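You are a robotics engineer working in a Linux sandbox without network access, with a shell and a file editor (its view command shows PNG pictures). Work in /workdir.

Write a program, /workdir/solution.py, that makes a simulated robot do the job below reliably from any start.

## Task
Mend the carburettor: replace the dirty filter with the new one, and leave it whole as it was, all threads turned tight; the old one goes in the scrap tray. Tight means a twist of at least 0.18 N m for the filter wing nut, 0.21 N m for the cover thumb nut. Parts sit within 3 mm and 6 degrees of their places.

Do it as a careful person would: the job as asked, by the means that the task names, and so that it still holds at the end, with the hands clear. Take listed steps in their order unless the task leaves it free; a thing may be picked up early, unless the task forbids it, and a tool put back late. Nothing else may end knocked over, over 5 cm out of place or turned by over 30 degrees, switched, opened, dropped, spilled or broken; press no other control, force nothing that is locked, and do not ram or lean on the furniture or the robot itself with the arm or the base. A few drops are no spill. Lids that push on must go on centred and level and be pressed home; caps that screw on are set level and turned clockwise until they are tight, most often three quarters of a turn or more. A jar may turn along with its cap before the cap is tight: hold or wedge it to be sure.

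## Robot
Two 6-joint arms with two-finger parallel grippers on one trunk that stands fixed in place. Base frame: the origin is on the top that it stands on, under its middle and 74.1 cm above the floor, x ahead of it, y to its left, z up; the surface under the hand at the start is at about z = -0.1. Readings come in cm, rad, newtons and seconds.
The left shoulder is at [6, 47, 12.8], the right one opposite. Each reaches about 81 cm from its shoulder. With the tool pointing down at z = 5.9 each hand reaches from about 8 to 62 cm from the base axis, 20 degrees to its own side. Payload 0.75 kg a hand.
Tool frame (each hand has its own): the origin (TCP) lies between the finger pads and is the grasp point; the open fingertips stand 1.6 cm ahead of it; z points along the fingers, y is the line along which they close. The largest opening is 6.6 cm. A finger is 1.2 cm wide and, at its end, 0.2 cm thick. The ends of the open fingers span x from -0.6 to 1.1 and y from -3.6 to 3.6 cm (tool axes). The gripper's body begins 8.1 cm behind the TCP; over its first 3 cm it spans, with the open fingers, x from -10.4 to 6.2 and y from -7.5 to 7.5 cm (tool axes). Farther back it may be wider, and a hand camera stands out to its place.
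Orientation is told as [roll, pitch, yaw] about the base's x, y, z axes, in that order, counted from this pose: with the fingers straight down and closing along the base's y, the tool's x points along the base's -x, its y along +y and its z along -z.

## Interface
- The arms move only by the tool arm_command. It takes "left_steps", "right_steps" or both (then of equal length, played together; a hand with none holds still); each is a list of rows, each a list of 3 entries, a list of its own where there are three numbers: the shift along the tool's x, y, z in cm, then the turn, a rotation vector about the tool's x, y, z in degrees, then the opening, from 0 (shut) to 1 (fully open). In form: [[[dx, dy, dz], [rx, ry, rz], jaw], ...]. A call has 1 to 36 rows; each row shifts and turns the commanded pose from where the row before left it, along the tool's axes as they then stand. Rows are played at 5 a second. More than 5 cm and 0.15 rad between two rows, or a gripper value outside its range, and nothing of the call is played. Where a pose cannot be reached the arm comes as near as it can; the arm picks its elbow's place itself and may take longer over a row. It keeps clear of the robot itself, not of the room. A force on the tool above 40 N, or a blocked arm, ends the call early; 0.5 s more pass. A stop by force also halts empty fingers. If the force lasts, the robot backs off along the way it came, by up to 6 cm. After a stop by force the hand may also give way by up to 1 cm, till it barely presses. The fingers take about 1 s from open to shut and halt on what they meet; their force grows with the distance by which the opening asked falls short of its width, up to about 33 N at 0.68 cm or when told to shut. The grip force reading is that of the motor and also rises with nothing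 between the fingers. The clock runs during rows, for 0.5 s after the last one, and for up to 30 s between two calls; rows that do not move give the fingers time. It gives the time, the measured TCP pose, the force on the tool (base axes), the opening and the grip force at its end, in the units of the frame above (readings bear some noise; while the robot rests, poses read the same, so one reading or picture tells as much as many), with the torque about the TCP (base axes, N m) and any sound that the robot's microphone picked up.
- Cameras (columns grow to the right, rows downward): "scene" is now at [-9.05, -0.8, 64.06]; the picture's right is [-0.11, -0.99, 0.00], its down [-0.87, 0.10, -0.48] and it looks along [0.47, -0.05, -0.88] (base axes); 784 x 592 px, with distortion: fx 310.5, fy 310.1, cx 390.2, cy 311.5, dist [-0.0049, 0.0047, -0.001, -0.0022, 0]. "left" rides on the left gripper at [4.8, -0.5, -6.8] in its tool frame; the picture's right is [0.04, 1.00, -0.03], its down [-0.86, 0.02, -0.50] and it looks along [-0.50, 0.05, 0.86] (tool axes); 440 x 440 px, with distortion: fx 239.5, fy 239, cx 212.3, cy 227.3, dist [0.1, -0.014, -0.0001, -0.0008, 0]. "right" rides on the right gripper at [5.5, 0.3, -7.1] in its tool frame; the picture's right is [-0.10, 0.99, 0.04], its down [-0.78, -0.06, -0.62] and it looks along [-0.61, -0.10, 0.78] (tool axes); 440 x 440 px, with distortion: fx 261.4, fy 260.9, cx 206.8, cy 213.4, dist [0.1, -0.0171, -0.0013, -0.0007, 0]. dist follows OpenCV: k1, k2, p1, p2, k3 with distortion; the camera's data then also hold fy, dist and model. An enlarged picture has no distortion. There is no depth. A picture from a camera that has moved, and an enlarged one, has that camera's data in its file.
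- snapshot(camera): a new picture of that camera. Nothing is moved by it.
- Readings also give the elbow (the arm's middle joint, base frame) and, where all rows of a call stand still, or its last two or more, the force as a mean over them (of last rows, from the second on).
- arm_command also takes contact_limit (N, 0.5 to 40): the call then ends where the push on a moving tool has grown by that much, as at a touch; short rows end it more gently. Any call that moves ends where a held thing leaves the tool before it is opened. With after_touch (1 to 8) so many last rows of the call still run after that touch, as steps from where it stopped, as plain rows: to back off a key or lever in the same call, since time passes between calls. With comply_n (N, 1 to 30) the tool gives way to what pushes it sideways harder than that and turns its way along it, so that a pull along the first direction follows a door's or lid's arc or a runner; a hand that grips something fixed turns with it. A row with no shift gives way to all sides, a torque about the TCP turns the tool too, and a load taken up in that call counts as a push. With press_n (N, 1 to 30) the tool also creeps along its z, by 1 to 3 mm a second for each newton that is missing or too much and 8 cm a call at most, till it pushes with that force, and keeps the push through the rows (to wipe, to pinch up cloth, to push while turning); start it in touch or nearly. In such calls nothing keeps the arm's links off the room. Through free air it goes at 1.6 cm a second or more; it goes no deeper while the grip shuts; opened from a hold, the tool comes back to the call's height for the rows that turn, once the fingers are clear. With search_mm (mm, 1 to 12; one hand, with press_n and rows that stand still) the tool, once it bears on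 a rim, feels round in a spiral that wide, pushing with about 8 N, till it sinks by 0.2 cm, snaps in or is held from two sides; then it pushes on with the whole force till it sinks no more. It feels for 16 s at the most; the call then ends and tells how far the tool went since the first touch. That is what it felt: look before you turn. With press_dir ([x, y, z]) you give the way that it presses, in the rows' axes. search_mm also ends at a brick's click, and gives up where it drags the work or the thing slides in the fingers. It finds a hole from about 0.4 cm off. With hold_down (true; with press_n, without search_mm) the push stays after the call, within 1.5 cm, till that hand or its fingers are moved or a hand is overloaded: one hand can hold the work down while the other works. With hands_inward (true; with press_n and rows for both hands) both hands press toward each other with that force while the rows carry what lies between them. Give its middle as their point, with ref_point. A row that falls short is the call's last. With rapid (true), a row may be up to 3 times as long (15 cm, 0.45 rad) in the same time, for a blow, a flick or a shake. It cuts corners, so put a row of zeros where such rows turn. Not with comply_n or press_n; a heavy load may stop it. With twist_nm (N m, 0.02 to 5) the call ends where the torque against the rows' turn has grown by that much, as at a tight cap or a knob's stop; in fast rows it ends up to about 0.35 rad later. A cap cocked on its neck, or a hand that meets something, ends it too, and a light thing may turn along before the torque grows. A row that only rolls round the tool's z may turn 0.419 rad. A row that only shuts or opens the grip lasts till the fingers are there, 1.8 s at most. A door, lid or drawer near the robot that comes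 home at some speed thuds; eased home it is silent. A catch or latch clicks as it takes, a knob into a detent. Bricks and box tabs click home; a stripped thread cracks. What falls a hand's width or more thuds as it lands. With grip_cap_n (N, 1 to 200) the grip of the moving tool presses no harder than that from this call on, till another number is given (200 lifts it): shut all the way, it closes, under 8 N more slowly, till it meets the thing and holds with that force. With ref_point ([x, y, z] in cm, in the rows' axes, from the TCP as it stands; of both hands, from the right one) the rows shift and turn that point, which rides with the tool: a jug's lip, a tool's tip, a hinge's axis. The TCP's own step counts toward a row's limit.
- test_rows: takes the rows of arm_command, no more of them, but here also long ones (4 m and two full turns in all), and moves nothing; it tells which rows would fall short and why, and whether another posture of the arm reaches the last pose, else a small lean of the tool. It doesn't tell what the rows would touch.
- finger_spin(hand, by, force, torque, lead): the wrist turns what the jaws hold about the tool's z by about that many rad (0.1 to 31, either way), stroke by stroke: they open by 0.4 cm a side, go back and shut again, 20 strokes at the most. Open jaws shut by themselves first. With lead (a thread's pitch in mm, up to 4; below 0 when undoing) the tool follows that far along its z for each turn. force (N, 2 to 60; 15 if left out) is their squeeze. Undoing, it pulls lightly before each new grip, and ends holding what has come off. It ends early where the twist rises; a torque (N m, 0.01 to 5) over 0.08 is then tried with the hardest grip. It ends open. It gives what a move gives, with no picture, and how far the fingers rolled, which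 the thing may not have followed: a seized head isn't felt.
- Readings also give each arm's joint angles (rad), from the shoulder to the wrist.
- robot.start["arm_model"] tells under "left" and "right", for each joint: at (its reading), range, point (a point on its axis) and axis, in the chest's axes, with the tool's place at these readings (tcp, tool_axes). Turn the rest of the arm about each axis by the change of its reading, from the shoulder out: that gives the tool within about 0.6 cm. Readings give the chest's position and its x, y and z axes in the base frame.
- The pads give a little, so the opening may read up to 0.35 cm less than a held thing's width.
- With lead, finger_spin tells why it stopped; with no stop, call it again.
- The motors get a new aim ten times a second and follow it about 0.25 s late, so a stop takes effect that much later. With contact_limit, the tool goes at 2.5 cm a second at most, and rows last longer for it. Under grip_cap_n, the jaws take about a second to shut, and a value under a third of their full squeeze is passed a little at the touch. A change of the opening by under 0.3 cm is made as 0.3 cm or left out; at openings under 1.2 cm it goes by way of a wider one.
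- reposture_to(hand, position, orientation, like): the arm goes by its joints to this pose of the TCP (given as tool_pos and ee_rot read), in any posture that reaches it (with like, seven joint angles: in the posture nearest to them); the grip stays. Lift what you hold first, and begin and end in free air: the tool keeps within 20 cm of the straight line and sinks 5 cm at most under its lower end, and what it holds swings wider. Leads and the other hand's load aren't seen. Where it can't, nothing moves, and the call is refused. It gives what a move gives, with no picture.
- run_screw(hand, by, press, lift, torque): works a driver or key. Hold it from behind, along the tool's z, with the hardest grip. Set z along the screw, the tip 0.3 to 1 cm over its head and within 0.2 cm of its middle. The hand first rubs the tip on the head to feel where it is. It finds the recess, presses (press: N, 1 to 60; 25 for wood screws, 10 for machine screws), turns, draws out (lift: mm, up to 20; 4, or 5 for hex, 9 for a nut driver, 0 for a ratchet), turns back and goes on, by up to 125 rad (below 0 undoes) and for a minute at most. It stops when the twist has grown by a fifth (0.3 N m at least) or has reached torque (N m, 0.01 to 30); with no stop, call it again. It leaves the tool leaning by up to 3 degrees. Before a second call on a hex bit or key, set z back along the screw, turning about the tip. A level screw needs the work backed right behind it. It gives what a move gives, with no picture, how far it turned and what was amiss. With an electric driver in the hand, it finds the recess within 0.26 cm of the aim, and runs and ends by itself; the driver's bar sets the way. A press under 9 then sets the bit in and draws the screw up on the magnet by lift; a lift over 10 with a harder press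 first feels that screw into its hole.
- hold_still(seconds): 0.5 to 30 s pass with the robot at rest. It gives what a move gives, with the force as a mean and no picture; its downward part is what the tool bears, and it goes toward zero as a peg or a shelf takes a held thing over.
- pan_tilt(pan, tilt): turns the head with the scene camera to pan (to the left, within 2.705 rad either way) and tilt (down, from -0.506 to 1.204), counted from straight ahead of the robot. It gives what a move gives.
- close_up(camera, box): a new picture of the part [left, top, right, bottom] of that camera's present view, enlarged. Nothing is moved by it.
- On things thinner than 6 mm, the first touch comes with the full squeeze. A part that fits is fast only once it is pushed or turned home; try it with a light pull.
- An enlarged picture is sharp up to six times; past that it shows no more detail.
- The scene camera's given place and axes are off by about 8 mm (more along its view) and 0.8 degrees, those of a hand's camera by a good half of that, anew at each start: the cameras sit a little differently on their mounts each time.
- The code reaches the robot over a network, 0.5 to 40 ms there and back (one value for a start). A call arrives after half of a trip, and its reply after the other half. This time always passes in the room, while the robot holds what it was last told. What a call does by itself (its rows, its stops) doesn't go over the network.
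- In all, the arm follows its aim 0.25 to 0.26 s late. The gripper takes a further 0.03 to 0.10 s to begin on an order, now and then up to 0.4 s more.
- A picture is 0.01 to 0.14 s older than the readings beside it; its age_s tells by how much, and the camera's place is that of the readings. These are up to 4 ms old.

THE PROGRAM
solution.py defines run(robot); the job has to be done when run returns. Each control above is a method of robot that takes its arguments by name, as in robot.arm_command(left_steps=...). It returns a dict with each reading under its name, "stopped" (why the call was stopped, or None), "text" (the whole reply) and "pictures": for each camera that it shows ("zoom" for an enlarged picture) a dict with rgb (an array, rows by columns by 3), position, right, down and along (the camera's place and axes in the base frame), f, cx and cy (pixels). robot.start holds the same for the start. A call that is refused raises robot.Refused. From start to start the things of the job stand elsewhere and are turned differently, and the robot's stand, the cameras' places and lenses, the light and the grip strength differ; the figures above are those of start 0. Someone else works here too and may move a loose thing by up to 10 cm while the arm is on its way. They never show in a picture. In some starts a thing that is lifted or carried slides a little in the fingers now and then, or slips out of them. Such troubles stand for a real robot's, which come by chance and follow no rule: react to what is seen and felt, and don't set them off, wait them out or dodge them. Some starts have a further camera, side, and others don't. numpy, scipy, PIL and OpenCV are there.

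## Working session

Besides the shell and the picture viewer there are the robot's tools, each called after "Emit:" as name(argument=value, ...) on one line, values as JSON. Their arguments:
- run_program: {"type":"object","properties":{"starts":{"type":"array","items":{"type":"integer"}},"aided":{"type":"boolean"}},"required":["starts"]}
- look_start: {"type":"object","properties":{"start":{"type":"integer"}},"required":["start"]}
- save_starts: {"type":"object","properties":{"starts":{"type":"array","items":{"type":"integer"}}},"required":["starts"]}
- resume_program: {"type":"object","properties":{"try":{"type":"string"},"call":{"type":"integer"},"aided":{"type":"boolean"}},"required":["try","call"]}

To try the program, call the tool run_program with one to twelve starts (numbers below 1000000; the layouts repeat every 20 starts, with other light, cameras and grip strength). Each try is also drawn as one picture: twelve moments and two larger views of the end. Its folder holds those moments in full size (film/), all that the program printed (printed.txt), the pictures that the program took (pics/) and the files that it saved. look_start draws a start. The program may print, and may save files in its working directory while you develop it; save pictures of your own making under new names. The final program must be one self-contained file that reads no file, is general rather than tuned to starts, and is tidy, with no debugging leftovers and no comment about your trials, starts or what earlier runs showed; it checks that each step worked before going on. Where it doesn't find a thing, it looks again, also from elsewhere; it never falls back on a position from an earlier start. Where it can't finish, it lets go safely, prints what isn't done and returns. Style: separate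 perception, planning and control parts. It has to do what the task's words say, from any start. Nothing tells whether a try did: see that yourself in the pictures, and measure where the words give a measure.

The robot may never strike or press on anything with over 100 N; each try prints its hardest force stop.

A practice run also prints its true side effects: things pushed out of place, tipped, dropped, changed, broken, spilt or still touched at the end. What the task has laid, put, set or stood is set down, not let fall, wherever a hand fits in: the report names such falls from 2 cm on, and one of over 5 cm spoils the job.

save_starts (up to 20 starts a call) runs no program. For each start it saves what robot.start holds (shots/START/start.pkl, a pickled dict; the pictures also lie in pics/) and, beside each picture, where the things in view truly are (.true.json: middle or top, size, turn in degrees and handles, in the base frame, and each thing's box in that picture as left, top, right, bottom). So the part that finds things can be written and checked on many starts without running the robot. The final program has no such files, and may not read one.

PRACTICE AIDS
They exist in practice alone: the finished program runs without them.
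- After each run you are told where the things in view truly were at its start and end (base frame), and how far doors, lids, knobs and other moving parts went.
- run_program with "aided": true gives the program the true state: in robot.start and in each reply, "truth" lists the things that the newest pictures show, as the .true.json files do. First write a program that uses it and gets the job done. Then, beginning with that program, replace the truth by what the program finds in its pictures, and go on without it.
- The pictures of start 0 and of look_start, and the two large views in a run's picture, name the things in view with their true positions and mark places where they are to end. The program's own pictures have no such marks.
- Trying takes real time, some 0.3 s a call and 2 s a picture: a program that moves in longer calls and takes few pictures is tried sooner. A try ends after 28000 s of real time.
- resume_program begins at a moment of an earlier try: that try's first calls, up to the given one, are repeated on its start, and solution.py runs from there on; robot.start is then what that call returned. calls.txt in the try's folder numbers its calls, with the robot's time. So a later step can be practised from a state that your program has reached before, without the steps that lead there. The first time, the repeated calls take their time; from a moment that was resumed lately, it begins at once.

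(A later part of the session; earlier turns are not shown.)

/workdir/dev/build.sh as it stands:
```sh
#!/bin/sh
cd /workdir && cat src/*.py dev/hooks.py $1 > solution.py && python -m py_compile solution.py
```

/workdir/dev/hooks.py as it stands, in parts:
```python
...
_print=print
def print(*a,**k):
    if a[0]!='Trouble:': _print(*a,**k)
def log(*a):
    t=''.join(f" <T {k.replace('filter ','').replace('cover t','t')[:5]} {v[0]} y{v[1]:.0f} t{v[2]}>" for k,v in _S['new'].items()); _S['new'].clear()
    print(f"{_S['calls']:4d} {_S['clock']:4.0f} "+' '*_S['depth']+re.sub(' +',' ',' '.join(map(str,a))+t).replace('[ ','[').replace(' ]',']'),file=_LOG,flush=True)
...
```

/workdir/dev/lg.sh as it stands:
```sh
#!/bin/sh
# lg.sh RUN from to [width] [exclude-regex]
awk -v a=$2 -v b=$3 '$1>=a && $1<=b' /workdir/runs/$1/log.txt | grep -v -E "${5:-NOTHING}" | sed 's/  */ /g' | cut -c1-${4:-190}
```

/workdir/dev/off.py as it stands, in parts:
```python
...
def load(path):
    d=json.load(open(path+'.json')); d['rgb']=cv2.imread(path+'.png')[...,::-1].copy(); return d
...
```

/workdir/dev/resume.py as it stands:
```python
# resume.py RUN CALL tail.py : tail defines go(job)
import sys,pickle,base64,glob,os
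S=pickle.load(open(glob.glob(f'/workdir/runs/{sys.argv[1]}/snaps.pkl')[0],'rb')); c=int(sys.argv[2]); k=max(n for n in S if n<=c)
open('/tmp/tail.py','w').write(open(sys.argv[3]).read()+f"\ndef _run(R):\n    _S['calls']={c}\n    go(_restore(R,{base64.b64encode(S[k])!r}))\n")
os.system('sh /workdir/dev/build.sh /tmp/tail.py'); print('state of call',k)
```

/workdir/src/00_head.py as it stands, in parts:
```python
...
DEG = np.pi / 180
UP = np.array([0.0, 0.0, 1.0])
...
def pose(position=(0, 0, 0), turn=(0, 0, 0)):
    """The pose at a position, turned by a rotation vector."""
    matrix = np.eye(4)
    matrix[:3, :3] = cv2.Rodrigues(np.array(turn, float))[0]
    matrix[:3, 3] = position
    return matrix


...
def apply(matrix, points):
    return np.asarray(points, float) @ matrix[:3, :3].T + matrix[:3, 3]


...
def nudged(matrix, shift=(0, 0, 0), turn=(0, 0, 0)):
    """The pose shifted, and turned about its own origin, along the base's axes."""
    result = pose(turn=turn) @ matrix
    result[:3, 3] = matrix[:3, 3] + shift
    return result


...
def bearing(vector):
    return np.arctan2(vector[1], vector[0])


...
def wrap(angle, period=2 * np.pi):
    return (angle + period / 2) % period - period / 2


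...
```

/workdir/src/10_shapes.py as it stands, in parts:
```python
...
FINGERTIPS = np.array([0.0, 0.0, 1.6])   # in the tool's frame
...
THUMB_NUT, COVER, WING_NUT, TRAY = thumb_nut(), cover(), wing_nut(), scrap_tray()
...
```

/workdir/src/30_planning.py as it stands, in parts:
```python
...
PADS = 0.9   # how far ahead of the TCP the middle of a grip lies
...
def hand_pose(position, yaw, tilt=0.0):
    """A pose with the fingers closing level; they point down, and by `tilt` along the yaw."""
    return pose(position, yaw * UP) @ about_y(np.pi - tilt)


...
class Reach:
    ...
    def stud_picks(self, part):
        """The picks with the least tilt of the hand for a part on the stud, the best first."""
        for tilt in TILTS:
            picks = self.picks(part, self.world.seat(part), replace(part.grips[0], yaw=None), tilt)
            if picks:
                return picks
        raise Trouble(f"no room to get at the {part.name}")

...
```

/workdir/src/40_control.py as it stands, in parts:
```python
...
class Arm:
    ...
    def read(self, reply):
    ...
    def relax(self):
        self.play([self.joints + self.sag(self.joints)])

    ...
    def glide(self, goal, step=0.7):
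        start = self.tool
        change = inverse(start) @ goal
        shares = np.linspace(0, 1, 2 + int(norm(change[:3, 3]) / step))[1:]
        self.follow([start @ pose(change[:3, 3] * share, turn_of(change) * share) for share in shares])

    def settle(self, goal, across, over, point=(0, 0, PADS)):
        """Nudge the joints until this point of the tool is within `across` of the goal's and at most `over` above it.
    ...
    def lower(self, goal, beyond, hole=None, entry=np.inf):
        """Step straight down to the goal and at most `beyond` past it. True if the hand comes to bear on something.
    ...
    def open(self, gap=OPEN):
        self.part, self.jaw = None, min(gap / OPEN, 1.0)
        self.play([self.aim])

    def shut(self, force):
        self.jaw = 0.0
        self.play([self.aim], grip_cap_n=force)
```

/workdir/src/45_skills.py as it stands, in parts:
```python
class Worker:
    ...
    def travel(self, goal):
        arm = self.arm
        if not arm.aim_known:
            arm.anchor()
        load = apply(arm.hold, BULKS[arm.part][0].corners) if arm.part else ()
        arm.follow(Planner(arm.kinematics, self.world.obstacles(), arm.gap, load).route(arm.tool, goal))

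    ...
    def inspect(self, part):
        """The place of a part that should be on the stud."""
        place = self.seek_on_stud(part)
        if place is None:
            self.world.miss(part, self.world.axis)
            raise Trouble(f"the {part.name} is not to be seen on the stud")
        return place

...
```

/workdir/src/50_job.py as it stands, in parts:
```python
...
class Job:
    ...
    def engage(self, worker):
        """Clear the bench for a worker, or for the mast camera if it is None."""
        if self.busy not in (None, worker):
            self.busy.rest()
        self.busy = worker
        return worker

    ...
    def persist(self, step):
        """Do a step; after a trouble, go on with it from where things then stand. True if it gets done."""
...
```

```bash
cd /workdir && cat > dev/tight.py <<'E'
exec(open('/workdir/dev/off.py').read())
import re
for run in sorted(glob.glob('/workdir/runs/'+sys.argv[1])):
    P=pickle.load(open(run+'/plays.pkl','rb')); part=None
    for l in open(run+'/log.txt'):
        m=re.search(r'tighten (\w+)',l)
        if m: part=m[1]; fr=[]
        m=re.search(r'roll \(\d+\) False.* M (\S+) gap (\S+) foot',l)
        if m and part: fr.append(float(m[1]))
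        m=re.search(r'^ *(\d+).*wind_up \((\d+)\) (\S+)',l)
        if m:
            b,n=int(m[1]),int(m[2]); S=[p for p in P if b-n<=p[0]<=b+2]; key={'wing':'filter wing nut','thumb':'cover thumb nut'}[part]
            y=[p[9].get(key,(0,np.nan))[1] for p in S]; y=wrap((y[0]-np.array(y))*DEG)/DEG
            k=np.unique(np.r_[np.linspace(0,len(S)-3,5).astype(int),len(S)-1])
            print(run[-3:],part[:4],f'fr {np.median(fr):.2f}',' '.join(f'{(S[i][3][5]-S[0][3][5])/DEG:.0f}/{y[i]:.0f}:{S[i][5]:.2f}' for i in k),'F',S[-3][4],'gap',S[0][6],S[-3][6])
E
python dev/tight.py '04[12]_*'
```

```text
154 wing fr 0.09 0/0:-0.05 1/0:0.35 3/1:0.33 4/1:0.37 9/4:0.46 8/4:-0.06 F [-4.   4.3  1.7] gap 1.39 1.41
154 thum fr 0.11 0/0:-0.36 0/0:0.42 2/2:0.39 4/3:0.45 6/5:0.52 6/5:-0.05 F [-1.5  1.8  0.7] gap 2.86 2.86
170 wing fr 0.11 0/0:-0.13 1/0:0.33 3/1:0.38 4/3:0.43 8/5:0.48 8/5:0.01 F [-0.4 -0.5  0.5] gap 1.39 1.41
170 thum fr 0.12 0/0:-0.31 0/0:0.37 4/3:0.46 6/4:0.46 10/7:0.54 10/7:-0.11 F [-2.5  4.2  0.2] gap 2.86 2.86
146 wing fr 0.13 0/0:-0.17 2/0:0.40 7/1:0.40 10/1:0.44 15/3:0.51 14/3:0.02 F [-0.5 -3.   2. ] gap 1.41 1.48
146 thum fr 0.13 0/0:-0.36 0/0:0.38 2/1:0.41 4/3:0.39 8/6:0.54 7/6:-0.09 F [ 0.4 -1.5  0.8] gap 2.87 2.87
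147 wing fr 0.11 0/0:-0.11 0/0:0.31 2/0:0.33 4/1:0.32 8/5:0.53 7/5:-0.07 F [-0.7 -0.8  1.4] gap 1.39 1.39
147 thum fr 0.14 0/0:-0.34 0/1:0.39 2/2:0.41 4/3:0.47 7/6:0.56 7/6:-0.12 F [-1.  -0.1  0.9] gap 2.86 2.86
151 wing fr 0.12 0/0:-0.03 0/0:0.33 3/0:0.46 4/1:0.41 7/2:0.50 6/2:-0.01 F [-2.3 -0.7  2.2] gap 1.39 1.41
151 thum fr 0.10 0/0:-0.38 -0/-1:0.36 2/1:0.46 1/1:-0.12 F [-1.4  0.4  0.4] gap 2.86 2.86
153 wing fr 0.12 0/0:-0.11 0/0:0.41 2/0:0.41 4/1:0.49 4/1:-0.05 F [ 1.1 -1.8  1.5] gap 1.41 1.41
153 thum fr 0.11 0/0:-0.42 0/0:0.36 2/1:0.48 2/1:0.04 F [-0.9  1.1 -0.9] gap 2.85 2.85
155 wing fr 0.09 0/0:-0.13 13/13:0.18 29/29:0.13 43/43:0.13 59/59:0.11 59/58:-0.09 F [-1.4  0.9 -0.5] gap 1.39 1.39
155 wing fr 0.09 0/0:-0.09 13/13:0.12 30/29:0.11 43/43:0.13 60/59:0.09 60/59:-0.01 F [ 1.7 -2.8  0.2] gap 1.39 1.39
155 thum fr 0.08 0/0:-0.33 1/1:0.36 2/2:0.45 2/2:-0.06 F [-2.6  2.8  0.5] gap 2.86 2.86
156 wing fr 0.10 0/0:-0.12 0/1:0.38 3/1:0.43 4/3:0.47 4/3:-0.04 F [ 0.6 -0.9  0.6] gap 1.39 1.39
156 thum fr 0.12 0/0:-0.36 0/0:0.37 2/1:0.40 4/3:0.45 5/4:0.51 5/4:-0.06 F [ 1.6 -5.8  1.4] gap 2.87 2.87
157 wing fr 0.10 0/0:-0.13 1/0:0.33 3/1:0.46 2/1:-0.03 F [ 1.8 -4.5  2. ] gap 1.38 1.38
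157 thum fr 0.10 0/0:-0.37 0/0:0.39 2/2:0.43 4/3:0.46 4/3:-0.01 F [-0.8 -0.6 -0.1] gap 2.85 2.85
158 wing fr 0.10 0/0:-0.18 1/0:0.30 3/1:0.36 5/3:0.41 7/4:0.49 7/4:0.04 F [ 0.8 -1.9  1.2] gap 1.39 1.39
158 thum fr 0.11 0/0:-0.33 0/0:0.32 2/2:0.39 4/3:0.46 8/6:0.52 7/6:-0.07 F [ 0.1 -2.2  1.9] gap 2.86 2.86
159 wing fr 0.10 0/0:-0.13 1/1:0.31 3/1:0.35 5/3:0.40 7/5:0.46 6/5:-0.03 F [-2.3  2.4  0. ] gap 1.38 1.4
159 thum fr 0.12 0/0:-0.29 1/0:0.37 2/2:0.36 5/3:0.42 8/6:0.54 8/6:-0.04 F [-2.8  1.2 -0.6] gap 2.85 2.85
160 wing fr 0.13 0/0:-0.12 1/0:0.34 2/0:0.33 4/1:0.47 8/4:0.52 8/4:0.03 F [-2.6  3.5 -0.2] gap 1.39 1.41
160 thum fr 0.12 0/0:-0.35 1/0:0.38 2/2:0.40 4/3:0.46 6/5:0.52 6/5:-0.09 F [-3.8  5.  -2.2] gap 2.86 2.86
168 wing fr 0.12 0/0:-0.19 1/0:0.31 5/1:0.34 9/3:0.45 12/5:0.50 12/5:0.05 F [-3.7 -9.2 -5. ] gap 1.37 1.4
168 thum fr 0.10 0/0:-0.34 0/0:0.37 2/2:0.40 4/3:0.46 4/3:-0.09 F [2.9 3.5 2.5] gap 2.84 2.84
172 wing fr 0.13 0/0:-0.13 1/0:0.35 2/1:0.47 4/2:0.52 4/2:-0.09 F [-0.9  3.1 -0.1] gap 1.39 1.39
172 thum fr 0.10 0/0:-0.36 0/0:0.37 2/2:0.44 4/3:0.49 4/3:-0.09 F [-1.2  0.4 -0.6] gap 2.86 2.86
```

```bash
cd /workdir && grep -n "tighten\|wind_up\|is_seated\|STOP\|start_thread" runs/042_start155/log.txt | sed 's/  */ /g' | cut -c1-200; sh dev/lg.sh 042_start155 178 232 220 'TRAY|FILTER'
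```

```text
99: 185 350 STOP stopped in row 7 (left hand): the held thing left the tool; the commanded pose is now the measured one
230: 503 775 is_seated new filter
241: 511 791 start_thread <T wing [9.0, 21.0, 3.6] y-105 t0>
249: 542 840 tighten wing nut
283: 627 986 STOP stopped in row 14 (left hand): the torque grew by the amount asked; the commanded pose is now the measured one
285: 657 1008 . wind_up (30) 0.33 | l [0.1 0. 15.33] y-148 t 0.4 F [-1.4 0.9 -0.5] M 0.11 gap 1.39 foot [0.16 0.02 14.82] <T wing [31.4, 12.7, 15.3] y-125 t0> <T new f [31.4, 12.6, 11.4] y-32 t0>
289: 669 1024 STOP stopped in row 22 (left hand): the torque grew by the amount asked; the commanded pose is now the measured one
291: 699 1047 . wind_up (30) 0.44 | l [0.15 0.03 15.34] y-147 t 0.1 F [1.7 -2.8 0.2] M 0.09 gap 1.39 foot [0.14 -0.04 14.81] <T wing [31.4, 12.7, 15.2] y58 t0> <T new f [31.4, 12.6, 11.4] y-30 t0>
292: 702 1051 is_seated wing nut
308: 748 1105 is_seated cover <T cover [31.3, 12.7, 13.1] y-92 t0>
318: 756 1119 start_thread <T thumb [17.9, 27.0, 3.5] y150 t0>
326: 778 1156 tighten thumb nut
352: 837 1289 STOP stopped in row 29 (left hand): the torque grew by the amount asked; the commanded pose is now the measured one
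354: 839 1291 . wind_up (2) 0.45 | l [0.03 0.03 19.19] y-64 t -0.0 F [-2.6 2.8 0.5] M 0.45 gap 2.86 foot [0.09 -0.07 18.12] <T thumb [31.4, 12.7, 18.5] y138 t0>
355: 842 1295 is_seated thumb nut
 179 338 take_off cover
 179 338 fetch cover Site[31.21 12.45 8.6] y0 (left)
 179 338 take Pick(cover w3.9 y-54 t0)
 181 343 locate[0.0s] #181 COVER 0.90 d [0.09 0.06 0.11] [31.3 12.51 8.72] yaw -0 lean [-0.2 -0.56] <T dirty [31.4, 12.7, 11.4] y-87 t0>
 183 346 . settle (0) | l [0.1 -0.03 17.6] y-54 t -0.1 F [3.1 -3.5 1.9] M -0.01 gap 6.60
 184 348 . shut (1) | l [0.14 -0.04 17.41] y-54 t 0.1 F [3.3 -3.7 0.4] M 0.03 gap 3.89
 185 350 STOP stopped in row 7 (left hand): the held thing left the tool; the commanded pose is now the measured one
 185 350 !! take Dropped the cover slipped from the fingers <T cover [31.4, 12.7, 13.1] y-90 t0>
 185 350 back_off
 189 355 . anchor (1) | l [0.17 -0.16 24.92] y-54 t -0.2 F [-4.2 5.9 -5.] M 0.01 gap 6.60
 193 361 locate[0.7s] #193 THUMB_NUT 0.73 d [-0.52 -0.14 0.01] [17.45 26.8 -0.18] yaw -56 lean [0. -0.01]
 193 361 take_off cover
 195 369 locate[0.0s] #195 COVER 0.89 d [0.09 0.06 0.1] [31.29 12.51 8.7] yaw -0 lean [-0.16 -0.55]
 195 369 fetch cover Site[31.21 12.45 8.6] y0 (left)
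 195 369 take Pick(cover w3.9 y-54 t0)
 197 370 locate[0.0s] #197 COVER 0.88 d [0.1 0.07 0.1] [31.3 12.52 8.71] yaw -1 lean [-0.18 -0.6]
 199 373 . settle (0) | l [0.11 -0.06 17.6] y-54 t 0.2 F [2.8 -2.9 2.4] M 0.08 gap 6.60
 200 375 . shut (1) | l [-0. -0.01 17.48] y-54 t -0.0 F [0.1 -0.9 -0.1] M 0.06 gap 3.87 <T cover [31.3, 12.7, 13.1] y-90 t0>
 201 381 park <T cover [31.4, 12.6, 24.1] y-91 t0>
 201 381 set_down Site[27. 36. -0.2] y-28
 203 387 locate[0.0s] #203 COVER 0.88 d [-0.01 -0.05 -0.07] [27.1 36.22 2.68] yaw 25 lean [0.02 -0.68] HOLD [-0.01 0.08 9.54] yaw 127 lean [-0.36 -0.5] v <T cover [27.0, 36.4, 7.0] y-64 t0>
 211 393 . lower (8) True | l [-4.13 23.5 8.73] y-27 t 0.8 F [-0.9 -1. 12.5] M -0.01 gap 3.85 foot [-4.01 23.47 0.09] <T cover [27.0, 36.1, 4.3] y-64 t0>
 214 397 take_off wing nut
 214 397 unscrew wing nut
 216 403 locate[0.3s] #216 WING_NUT 0.63 d [0.06 -0.03 0.05] [31.26 12.42 14.46] yaw 93 lean [-0.05 0.] <T wing [31.4, 12.7, 15.1] y-87 t0>
 217 404 . roll (1) False | l [-0.13 -0.04 20.5] y-64 t 0.1 F [0.8 -0.9 -0.1] M 0.10 gap 6.56
 218 406 . settle (0) | l [0.03 0.01 15.32] y-65 t 0.1 F [0.6 -0.7 2.] M 0.08 gap 6.56
 219 407 . shut (1) | l [0.07 0.01 15.22] y-65 t 0.1 F [-0.6 0.7 2.4] M -0.10 gap 5.32 <T dirty [31.4, 12.7, 11.4] y-80 t0>
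 219 407 !! clasp Trouble the fingers missed the wing nut
 219 407 back_off
 226 418 locate[0.7s] #226 THUMB_NUT 0.74 d [-0.52 -0.14 0.01] [17.45 26.8 -0.18] yaw -56 lean [0. -0.01]
 227 418 locate[0.1s] #227 COVER 0.83 d [-0.48 -0.11 0.06] [26.64 35.82 -0.14] yaw 25 lean [0.08 -0.06]
 227 418 take_off wing nut
 227 418 unscrew wing nut
 229 426 locate[0.3s] #229 WING_NUT 0.66 d [0.07 -0.04 0.08] [31.28 12.41 14.48] yaw 93 lean [-0.05 0.]
 230 428 . roll (1) False | l [-0.02 -0.09 20.33] y-65 t 0.0 F [5.9 -7.9 2.4] M 0.09 gap 6.60
```

```bash
cd /workdir && cat > /tmp/s.py <<'E'
exec(open('/workdir/dev/off.py').read())
P=pickle.load(open('/workdir/runs/042_start155/plays.pkl','rb'))
for c,n,aim,q,F,M,gap,known,tool,T,mom in P:
    if 625<=c<=633 or 667<=c<=676: print(c,f'{aim[5]/DEG:.1f} {q[5]/DEG:.1f}',F,M,gap,apply(tool,(0,0,PADS)),T['filter wing nut'],T['new filter'])
E
python /tmp/s.py; sh dev/lg.sh 042_start155 542 702 170 'TRAY|FILTER|roll \(1\) False.*gap 5' | sed 's/<T new.*//' | tail -32
```

```text
625 -42.8 -42.7 [ 0.6  0.6 -0.8] 0.05 5.28 [31.18 12.44 15.08] ([31.4, 12.7, 15.3], 11.0, 0) ([31.3, 12.6, 11.4], -25.0, 0)
626 -42.8 -42.6 [-1.7  2.4  0.1] -0.02 1.39 [31.27 12.42 15.18] ([31.4, 12.7, 15.3], 10.0, 0) ([31.3, 12.6, 11.4], -27.0, 0)
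627 137.5 33.4 [ 0.1  0.9 -1.2] -0.13 1.39 [31.26 12.45 15.15] ([31.4, 12.7, 15.3], -66.0, 0) ([31.4, 12.6, 11.4], -29.0, 0)
628 35.4 34.7 [-2.6  2.5 -0.4] 0.1 1.39 [31.27 12.45 15.16] ([31.4, 12.7, 15.3], -67.0, 0) ([31.4, 12.6, 11.4], -29.0, 0)
629 37.4 36.8 [-0.7  1.6 -0.1] 0.12 1.39 [31.27 12.44 15.16] ([31.4, 12.7, 15.3], -69.0, 0) ([31.4, 12.6, 11.4], -29.0, 0)
630 39.4 38.6 [-1.1  2.2 -0.4] 0.15 1.39 [31.28 12.44 15.16] ([31.4, 12.7, 15.3], -71.0, 0) ([31.4, 12.6, 11.4], -29.0, 0)
631 41.4 40.3 [-3.   1.7  0.2] 0.33 1.39 [31.27 12.44 15.16] ([31.4, 12.7, 15.3], -73.0, 0) ([31.4, 12.6, 11.4], -29.0, 0)
632 43.4 42.3 [-2.8  2.6 -0.2] 0.32 1.36 [31.28 12.46 15.15] ([31.4, 12.7, 15.3], -74.0, 0) ([31.4, 12.6, 11.4], -29.0, 0)
633 45.4 44.5 [-1.   2.   0.1] 0.2 1.39 [31.29 12.46 15.15] ([31.4, 12.7, 15.3], -76.0, 0) ([31.4, 12.6, 11.4], -30.0, 0)
667 -87.5 -87.7 [ 1.8 -2.5  0.8] 0.01 5.28 [31.23 12.41 15.15] ([31.4, 12.7, 15.3], -124.0, 0) ([31.3, 12.6, 11.4], -24.0, 0)
668 -87.5 -87.7 [ 1.6 -2.2  1.1] -0.02 1.39 [31.2  12.38 15.15] ([31.4, 12.7, 15.3], -124.0, 0) ([31.3, 12.6, 11.4], -24.0, 0)
669 125.7 31.5 [-1.3  1.2  0.4] -0.09 1.39 [31.28 12.5  15.13] ([31.4, 12.7, 15.3], 117.0, 0) ([31.4, 12.6, 11.4], -26.0, 0)
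670 33.5 33.1 [-0.7  1.8  0.6] 0.12 1.39 [31.27 12.5  15.13] ([31.4, 12.7, 15.2], 116.0, 0) ([31.4, 12.6, 11.4], -26.0, 0)
671 35.5 35.0 [-1.2  2.2 -0.4] 0.15 1.39 [31.27 12.51 15.12] ([31.4, 12.7, 15.2], 114.0, 0) ([31.4, 12.6, 11.4], -26.0, 0)
672 37.5 37.1 [-1.2  1.2  0.1] 0.1 1.39 [31.28 12.51 15.13] ([31.4, 12.7, 15.2], 111.0, 0) ([31.4, 12.6, 11.4], -26.0, 0)
673 39.5 39.0 [-1.   1.5  0.8] 0.13 1.39 [31.29 12.51 15.13] ([31.4, 12.7, 15.2], 110.0, 0) ([31.4, 12.6, 11.4], -26.0, 0)
674 41.5 40.9 [-0.5  1.5 -0.2] 0.1 1.39 [31.28 12.5  15.13] ([31.4, 12.7, 15.2], 108.0, 0) ([31.4, 12.6, 11.4], -26.0, 0)
675 43.5 43.2 [-1.6  2.   0.2] 0.1 1.39 [31.28 12.52 15.12] ([31.4, 12.7, 15.2], 105.0, 0) ([31.4, 12.6, 11.4], -26.0, 0)
676 45.5 44.9 [-1.2  0.8 -0.8] 0.12 1.39 [31.29 12.52 15.13] ([31.4, 12.7, 15.2], 104.0, 0) ([31.4, 12.6, 11.4], -26.0, 0)
 548 857 . shut (1) | l [0.06 -0.01 15.75] y-33 t -0.1 F [0.8 -0.6 3.] M -0.06 gap 1.39
 549 863 . roll (1) False | l [0.11 -0.04 15.68] y-193 t -0.0 F [0.9 -0.9 1.6] M 0.09 gap 1.39 foot [0.17 -0.02 15.22] <T wing [31.4, 12.7, 15.7] y10 t0>
 551 865 . tug (2) False | l [0.1 -0.04 15.7] y-193 t 0.2 F [1.2 -1.8 -1.3] M 0.00 gap 1.39 foot [0.16 -0.02 15.24]
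 564 877 . settle (9) | l [-0.05 0.04 15.7] y-13 t -0.2 F [-3.5 3.8 -2.1] M -0.01 gap 5.28
 565 878 . shut (1) | l [0. -0.01 15.7] y-13 t -0.0 F [-0.6 -0.6 -0.2] M 0.05 gap 1.39
 566 885 . roll (1) False | l [0.13 -0.06 15.63] y-193 t -0.3 F [0.1 1.5 0.5] M 0.09 gap 1.39 foot [0.14 -0.08 15.17] <T wing [31.4, 12.7, 15.7] y-170 t0>
 570 890 . settle (0) | l [0.02 -0. 15.61] y-13 t 0.2 F [5.1 -8.1 0.6] M -0.08 gap 5.28
 571 892 . shut (1) | l [-0.09 0.01 15.66] y-13 t -0.2 F [3.3 -5.1 0.5] M 0.07 gap 1.39
 572 898 . roll (1) False | l [0.24 -0.07 15.62] y-193 t -0.6 F [2.3 -4.4 -2.9] M 0.13 gap 1.39 foot [0.14 -0.06 15.14] <T wing [31.4, 12.7, 15.6] y11 t0>
 577 904 . settle (1) | l [0.03 0.01 15.59] y-13 t -0.2 F [-3.9 4.9 -2.6] M -0.02 gap 5.28
 578 906 . shut (1) | l [-0.06 0. 15.59] y-13 t -0.4 F [-2.3 4.3 0.1] M -0.08 gap 1.39
 579 915 . roll (1) False | l [0.2 -0.03 15.54] y-193 t 0.1 F [-1.1 1.7 0.] M 0.07 gap 1.39 foot [0.14 -0.03 15.07] <T wing [31.4, 12.7, 15.5] y-169 t0>
 595 929 . settle (12) | l [0.02 0.04 15.54] y-13 t -0.1 F [1.2 -1. -0.3] M -0.01 gap 5.28
 596 930 . shut (1) | l [0.07 -0.03 15.55] y-13 t 0.2 F [-0.2 -0.8 0.5] M -0.02 gap 1.39
 597 938 . roll (1) False | l [0.07 -0.03 15.5] y-193 t -0.1 F [1.2 -2.2 -0.4] M 0.09 gap 1.39 foot [0.14 -0.07 14.99] <T wing [31.4, 12.7, 15.5] y11 t0>
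 601 943 . settle (0) | l [0.02 0.02 15.52] y-13 t -0.0 F [-2. 2.6 -0.9] M -0.02 gap 5.28
 602 944 . shut (1) | l [-0.03 -0.01 15.52] y-13 t 0.1 F [0.5 1.3 0.] M -0.07 gap 1.39 <T wing [31.4, 12.7, 15.5] y10 t0>
 603 952 . roll (1) False | l [0.16 -0.05 15.45] y-193 t -0.4 F [2.6 -3.8 -0.2] M 0.12 gap 1.39 foot [0.14 -0.05 14.92] <T wing [31.4, 12.7, 15.4] y-170 t0>
 611 960 . settle (4) | l [0.02 0.04 15.45] y-13 t 0.1 F [-0.9 1. -0.9] M 0.00 gap 5.28
 612 961 . shut (1) | l [-0.06 -0.01 15.46] y-13 t -0.2 F [-2.4 2.4 0.] M -0.04 gap 1.39
 613 968 . roll (1) False | l [0.21 -0.06 15.41] y-193 t -0.2 F [3. -4.8 -0.2] M 0.08 gap 1.39 foot [0.14 -0.08 14.88] <T wing [31.4, 12.7, 15.3] y11 t0>
 625 980 . settle (8) | l [-0.03 -0.01 15.28] y-13 t -0.3 F [0.6 0.6 -0.8] M 0.05 gap 5.28 
 626 981 . shut (1) | l [0.07 -0.02 15.38] y-13 t -0.1 F [-1.7 2.4 0.1] M -0.02 gap 1.39 
 627 986 STOP stopped in row 14 (left hand): the torque grew by the amount asked; the commanded pose is now the measured one
 627 986 . roll (1) True | l [0.05 -0. 15.35] y-89 t 0.3 F [0.1 0.9 -1.2] M -0.13 gap 1.39 foot [0.06 0.07 14.83] 
 657 1008 . wind_up (30) 0.33 | l [0.1 0. 15.33] y-148 t 0.4 F [-1.4 0.9 -0.5] M 0.11 gap 1.39 foot [0.16 0.02 14.82] <T wing [31.4, 12.7, 15.3] y-125 t0> 
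 667 1017 . settle (6) | l [0.02 -0.04 15.34] y32 t -0.0 F [1.8 -2.5 0.8] M 0.01 gap 5.28
 668 1018 . shut (1) | l [-0.01 -0.07 15.34] y32 t -0.1 F [1.6 -2.2 1.1] M -0.02 gap 1.39
 669 1024 STOP stopped in row 22 (left hand): the torque grew by the amount asked; the commanded pose is now the measured one
 669 1024 . roll (1) True | l [0.07 0.05 15.33] y-87 t 0.0 F [-1.3 1.2 0.4] M -0.09 gap 1.39 foot [0.13 0.01 14.8] 
 699 1047 . wind_up (30) 0.44 | l [0.15 0.03 15.34] y-147 t 0.1 F [1.7 -2.8 0.2] M 0.09 gap 1.39 foot [0.14 -0.04 14.81] <T wing [31.4, 12.7, 15.2] y58 t0> 
 702 1051 is_seated wing nut
```

```bash
cd /workdir && grep -n "take_off thumb\|touch_top" runs/042_start155/log.txt runs/041_start170/log.txt | cut -c1-120; cat > /tmp/t1.py <<'E'
def go(job):
    f=job.engage(job.fitter); a=f.arm; w=job.world
    def touch(name,h,gap,dyaw=0):
        goal=hand_pose(w.axis+h*UP,f.reach.stud_picks(THUMB_NUT)[0].yaw+dyaw)@pose(-FINGERTIPS); above=nudged(goal,(22-h)*UP)
        f.travel(above); a.open(gap) if gap else a.shut(200)
        a.glide(nudged(goal,1.2*UP)); a.settle(nudged(goal,1.2*UP),.05,.2)
        r=a.lower(goal,1.5); z1=apply(a.tool,FINGERTIPS)-w.axis; F=a.force[2]; a.relax(); z=apply(a.tool,FINGERTIPS)-w.axis
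        _print(name,gap,dyaw,r,z1,F,z,a.force[2]); a.glide(above); a.open()
    for d in (0,1.5):
        touch('nut',19.63,0,d); touch('nut',19.63,2.0,d); touch('cover',16.3,5,d); touch('cover',16.3,6.6,d)
    job.persist(partial(job.take_off,THUMB_NUT)); touch('knob',18,2.0); job.persist(partial(job.take_off,COVER))
    pl=f.inspect(WING_NUT); y0=f.reach.stud_picks(THUMB_NUT)[0].yaw; d=wrap(bearing(pl[:,0])-y0,np.pi)
    for g in (2.2,4.6): touch('filter',14.6,g,d)
E
python dev/resume.py 042_start155 $(grep -m1 "take_off thumb" runs/042_start155/log.txt | awk '{print $1}') /tmp/t1.py
```

```text
runs/042_start155/log.txt:31:  32   97  touch_top
runs/042_start155/log.txt:51:  69  171 take_off thumb nut
runs/041_start170/log.txt:28:  31  106  touch_top
runs/041_start170/log.txt:63:  72  241 take_off thumb nut
state of call 67
```

Emit:
resume_program(try="042_start155", call=69, aided=true)

```text
start 155: the program ran to its end; ended at 596 s after 337 calls; force stops 0; side effects: none; picture: runs/043_start155/film.png
truly, at the start (base frame, cm): new filter middle [31.8, -5.3, 2.6], turned -74.0 degrees; filter cover middle [31.4, 12.7, 13.1], turned -87.0 degrees; cover thumb nut middle [31.4, 12.7, 18.5], turned -87.0 degrees; scrap tray top [26.9, -16.8, 0.1], turned -101.0 degrees; scrap tray middle [26.9, -16.8, 1.3], turned -101.0 degrees; leaflet middle [54.3, 22.9, 13.0], turned -86.0 degrees
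truly, at the end (base frame, cm): new filter middle [31.8, -5.3, 2.6], turned -74.0 degrees; filter cover middle [26.9, 36.2, 4.3], turned -62.0 degrees; filter wing nut middle [31.4, 12.7, 15.1], turned -87.0 degrees; cover thumb nut middle [17.9, 27.2, 0.5], turned 147.0 degrees; dirty filter middle [31.4, 12.7, 11.4], turned -87.0 degrees; scrap tray top [26.9, -16.8, 0.1], turned -101.0 degrees; leaflet middle [54.3, 22.9, 13.0], turned -86.0 degrees; scrap tray middle [26.9, -16.8, 1.3], turned -101.0 degrees
nut 0 0 True [ 0.09  0.03 19.62] 10.1 [ 0.09  0.02 19.62] -1.3
nut 2.0 0 True [ 0.04 -0.03 19.62] 13.1 [ 0.02 -0.02 19.63] 0.9
cover 5 0 True [ 0.13 -0.01 16.43] 14.5 [ 0.13 -0.01 16.44] -1.0
cover 6.6 0 True [ 0.02  0.06 16.43] 8.2 [ 0.02  0.06 16.45] -0.3
nut 0 1.5 True [ 0.05 -0.08 19.61] 11.4 [ 0.05 -0.08 19.61] 4.5
nut 2.0 1.5 True [ 0.03 -0.03 19.63] 9.0 [ 0.03 -0.06 19.62] 4.4
cover 5 1.5 True [ 0.   -0.1  16.45] 13.5 [-0.   -0.1  16.45] 3.1
cover 6.6 1.5 True [ 0.04 -0.07 16.47] 11.9 [ 0.04 -0.06 16.46] 2.2
knob 2.0 0 True [ 0.07 -0.02 18.03] 10.5 [ 0.07 -0.   18.03] -1.8
filter 2.2 -0.5798277619372048 True [ 0.08 -0.04 14.64] 11.1 [ 0.08 -0.05 14.64] -0.2
filter 4.6 -0.5798277619372048 True [ 0.05 -0.04 14.64] 11.9 [ 0.02 -0.06 14.64] -0.3
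peak 23 cpu 4 ['342:the cover slipped from the fingers']
```

```bash
cd /workdir && python dev/resume.py 041_start170 72 /tmp/t1.py
```

```text
state of call 71
```

Emit:
resume_program(try="041_start170", call=72, aided=true)

```text
start 170: the program ran to its end; ended at 562 s after 247 calls; force stops 0; side effects: none; picture: runs/044_start170/film.png
truly, at the start (base frame, cm): new filter middle [31.0, 4.5, 2.1], turned 163.0 degrees; filter cover middle [20.6, 7.1, 12.6], turned -92.0 degrees; cover thumb nut middle [20.6, 7.1, 18.2], turned 145.0 degrees; scrap tray top [14.9, -8.4, -0.4], turned 109.0 degrees; leaflet middle [49.0, -1.1, 12.5], turned -83.0 degrees
truly, at the end (base frame, cm): new filter middle [31.0, 4.5, 2.1], turned 163.0 degrees; filter cover middle [24.0, 30.3, 3.8], turned -65.0 degrees; filter wing nut middle [20.6, 7.1, 14.7], turned -92.0 degrees; cover thumb nut middle [12.1, 24.2, 0.0], turned 110.0 degrees; dirty filter middle [20.6, 7.1, 10.9], turned -92.0 degrees; scrap tray top [14.9, -8.4, -0.4], turned 109.0 degrees; scrap tray middle [14.9, -8.4, 0.8], turned 109.0 degrees; leaflet middle [49.0, -1.1, 12.5], turned -83.0 degrees
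nut 0 0 True [ 0.08 -0.01 19.64] 8.1 [ 0.08 -0.01 19.64] -0.9
nut 2.0 0 True [ 0.04 -0.02 19.63] 8.3 [ 0.04 -0.02 19.63] 1.5
cover 5 0 True [ 0.03 -0.02 16.28] 12.5 [ 0.04 -0.02 16.28] -0.8
cover 6.6 0 True [ 0.07 -0.08 16.27] 15.4 [ 0.06 -0.08 16.26] 1.8
nut 0 1.5 True [-0.01 -0.03 19.62] 8.9 [-0.   -0.03 19.62] 2.7
nut 2.0 1.5 True [ 0.03 -0.07 19.64] 12.1 [ 0.02 -0.06 19.65] -1.8
cover 5 1.5 True [ 0.04 -0.09 16.29] 8.3 [ 0.02 -0.06 16.3 ] -2.9
cover 6.6 1.5 True [-0.01 -0.05 16.32] 12.9 [-0.03 -0.05 16.3 ] 0.1
knob 2.0 0 True [ 0.06 -0.07 17.86] 11.1 [ 0.06 -0.09 17.87] -1.6
filter 2.2 -0.3890550575201299 True [ 0.11  0.01 14.47] 10.3 [ 0.1   0.01 14.47] 2.2
filter 4.6 -0.3890550575201299 True [-0.05 -0.02 14.49] 14.2 [-0.05 -0.02 14.49] 0.1
peak 23 cpu 3
```

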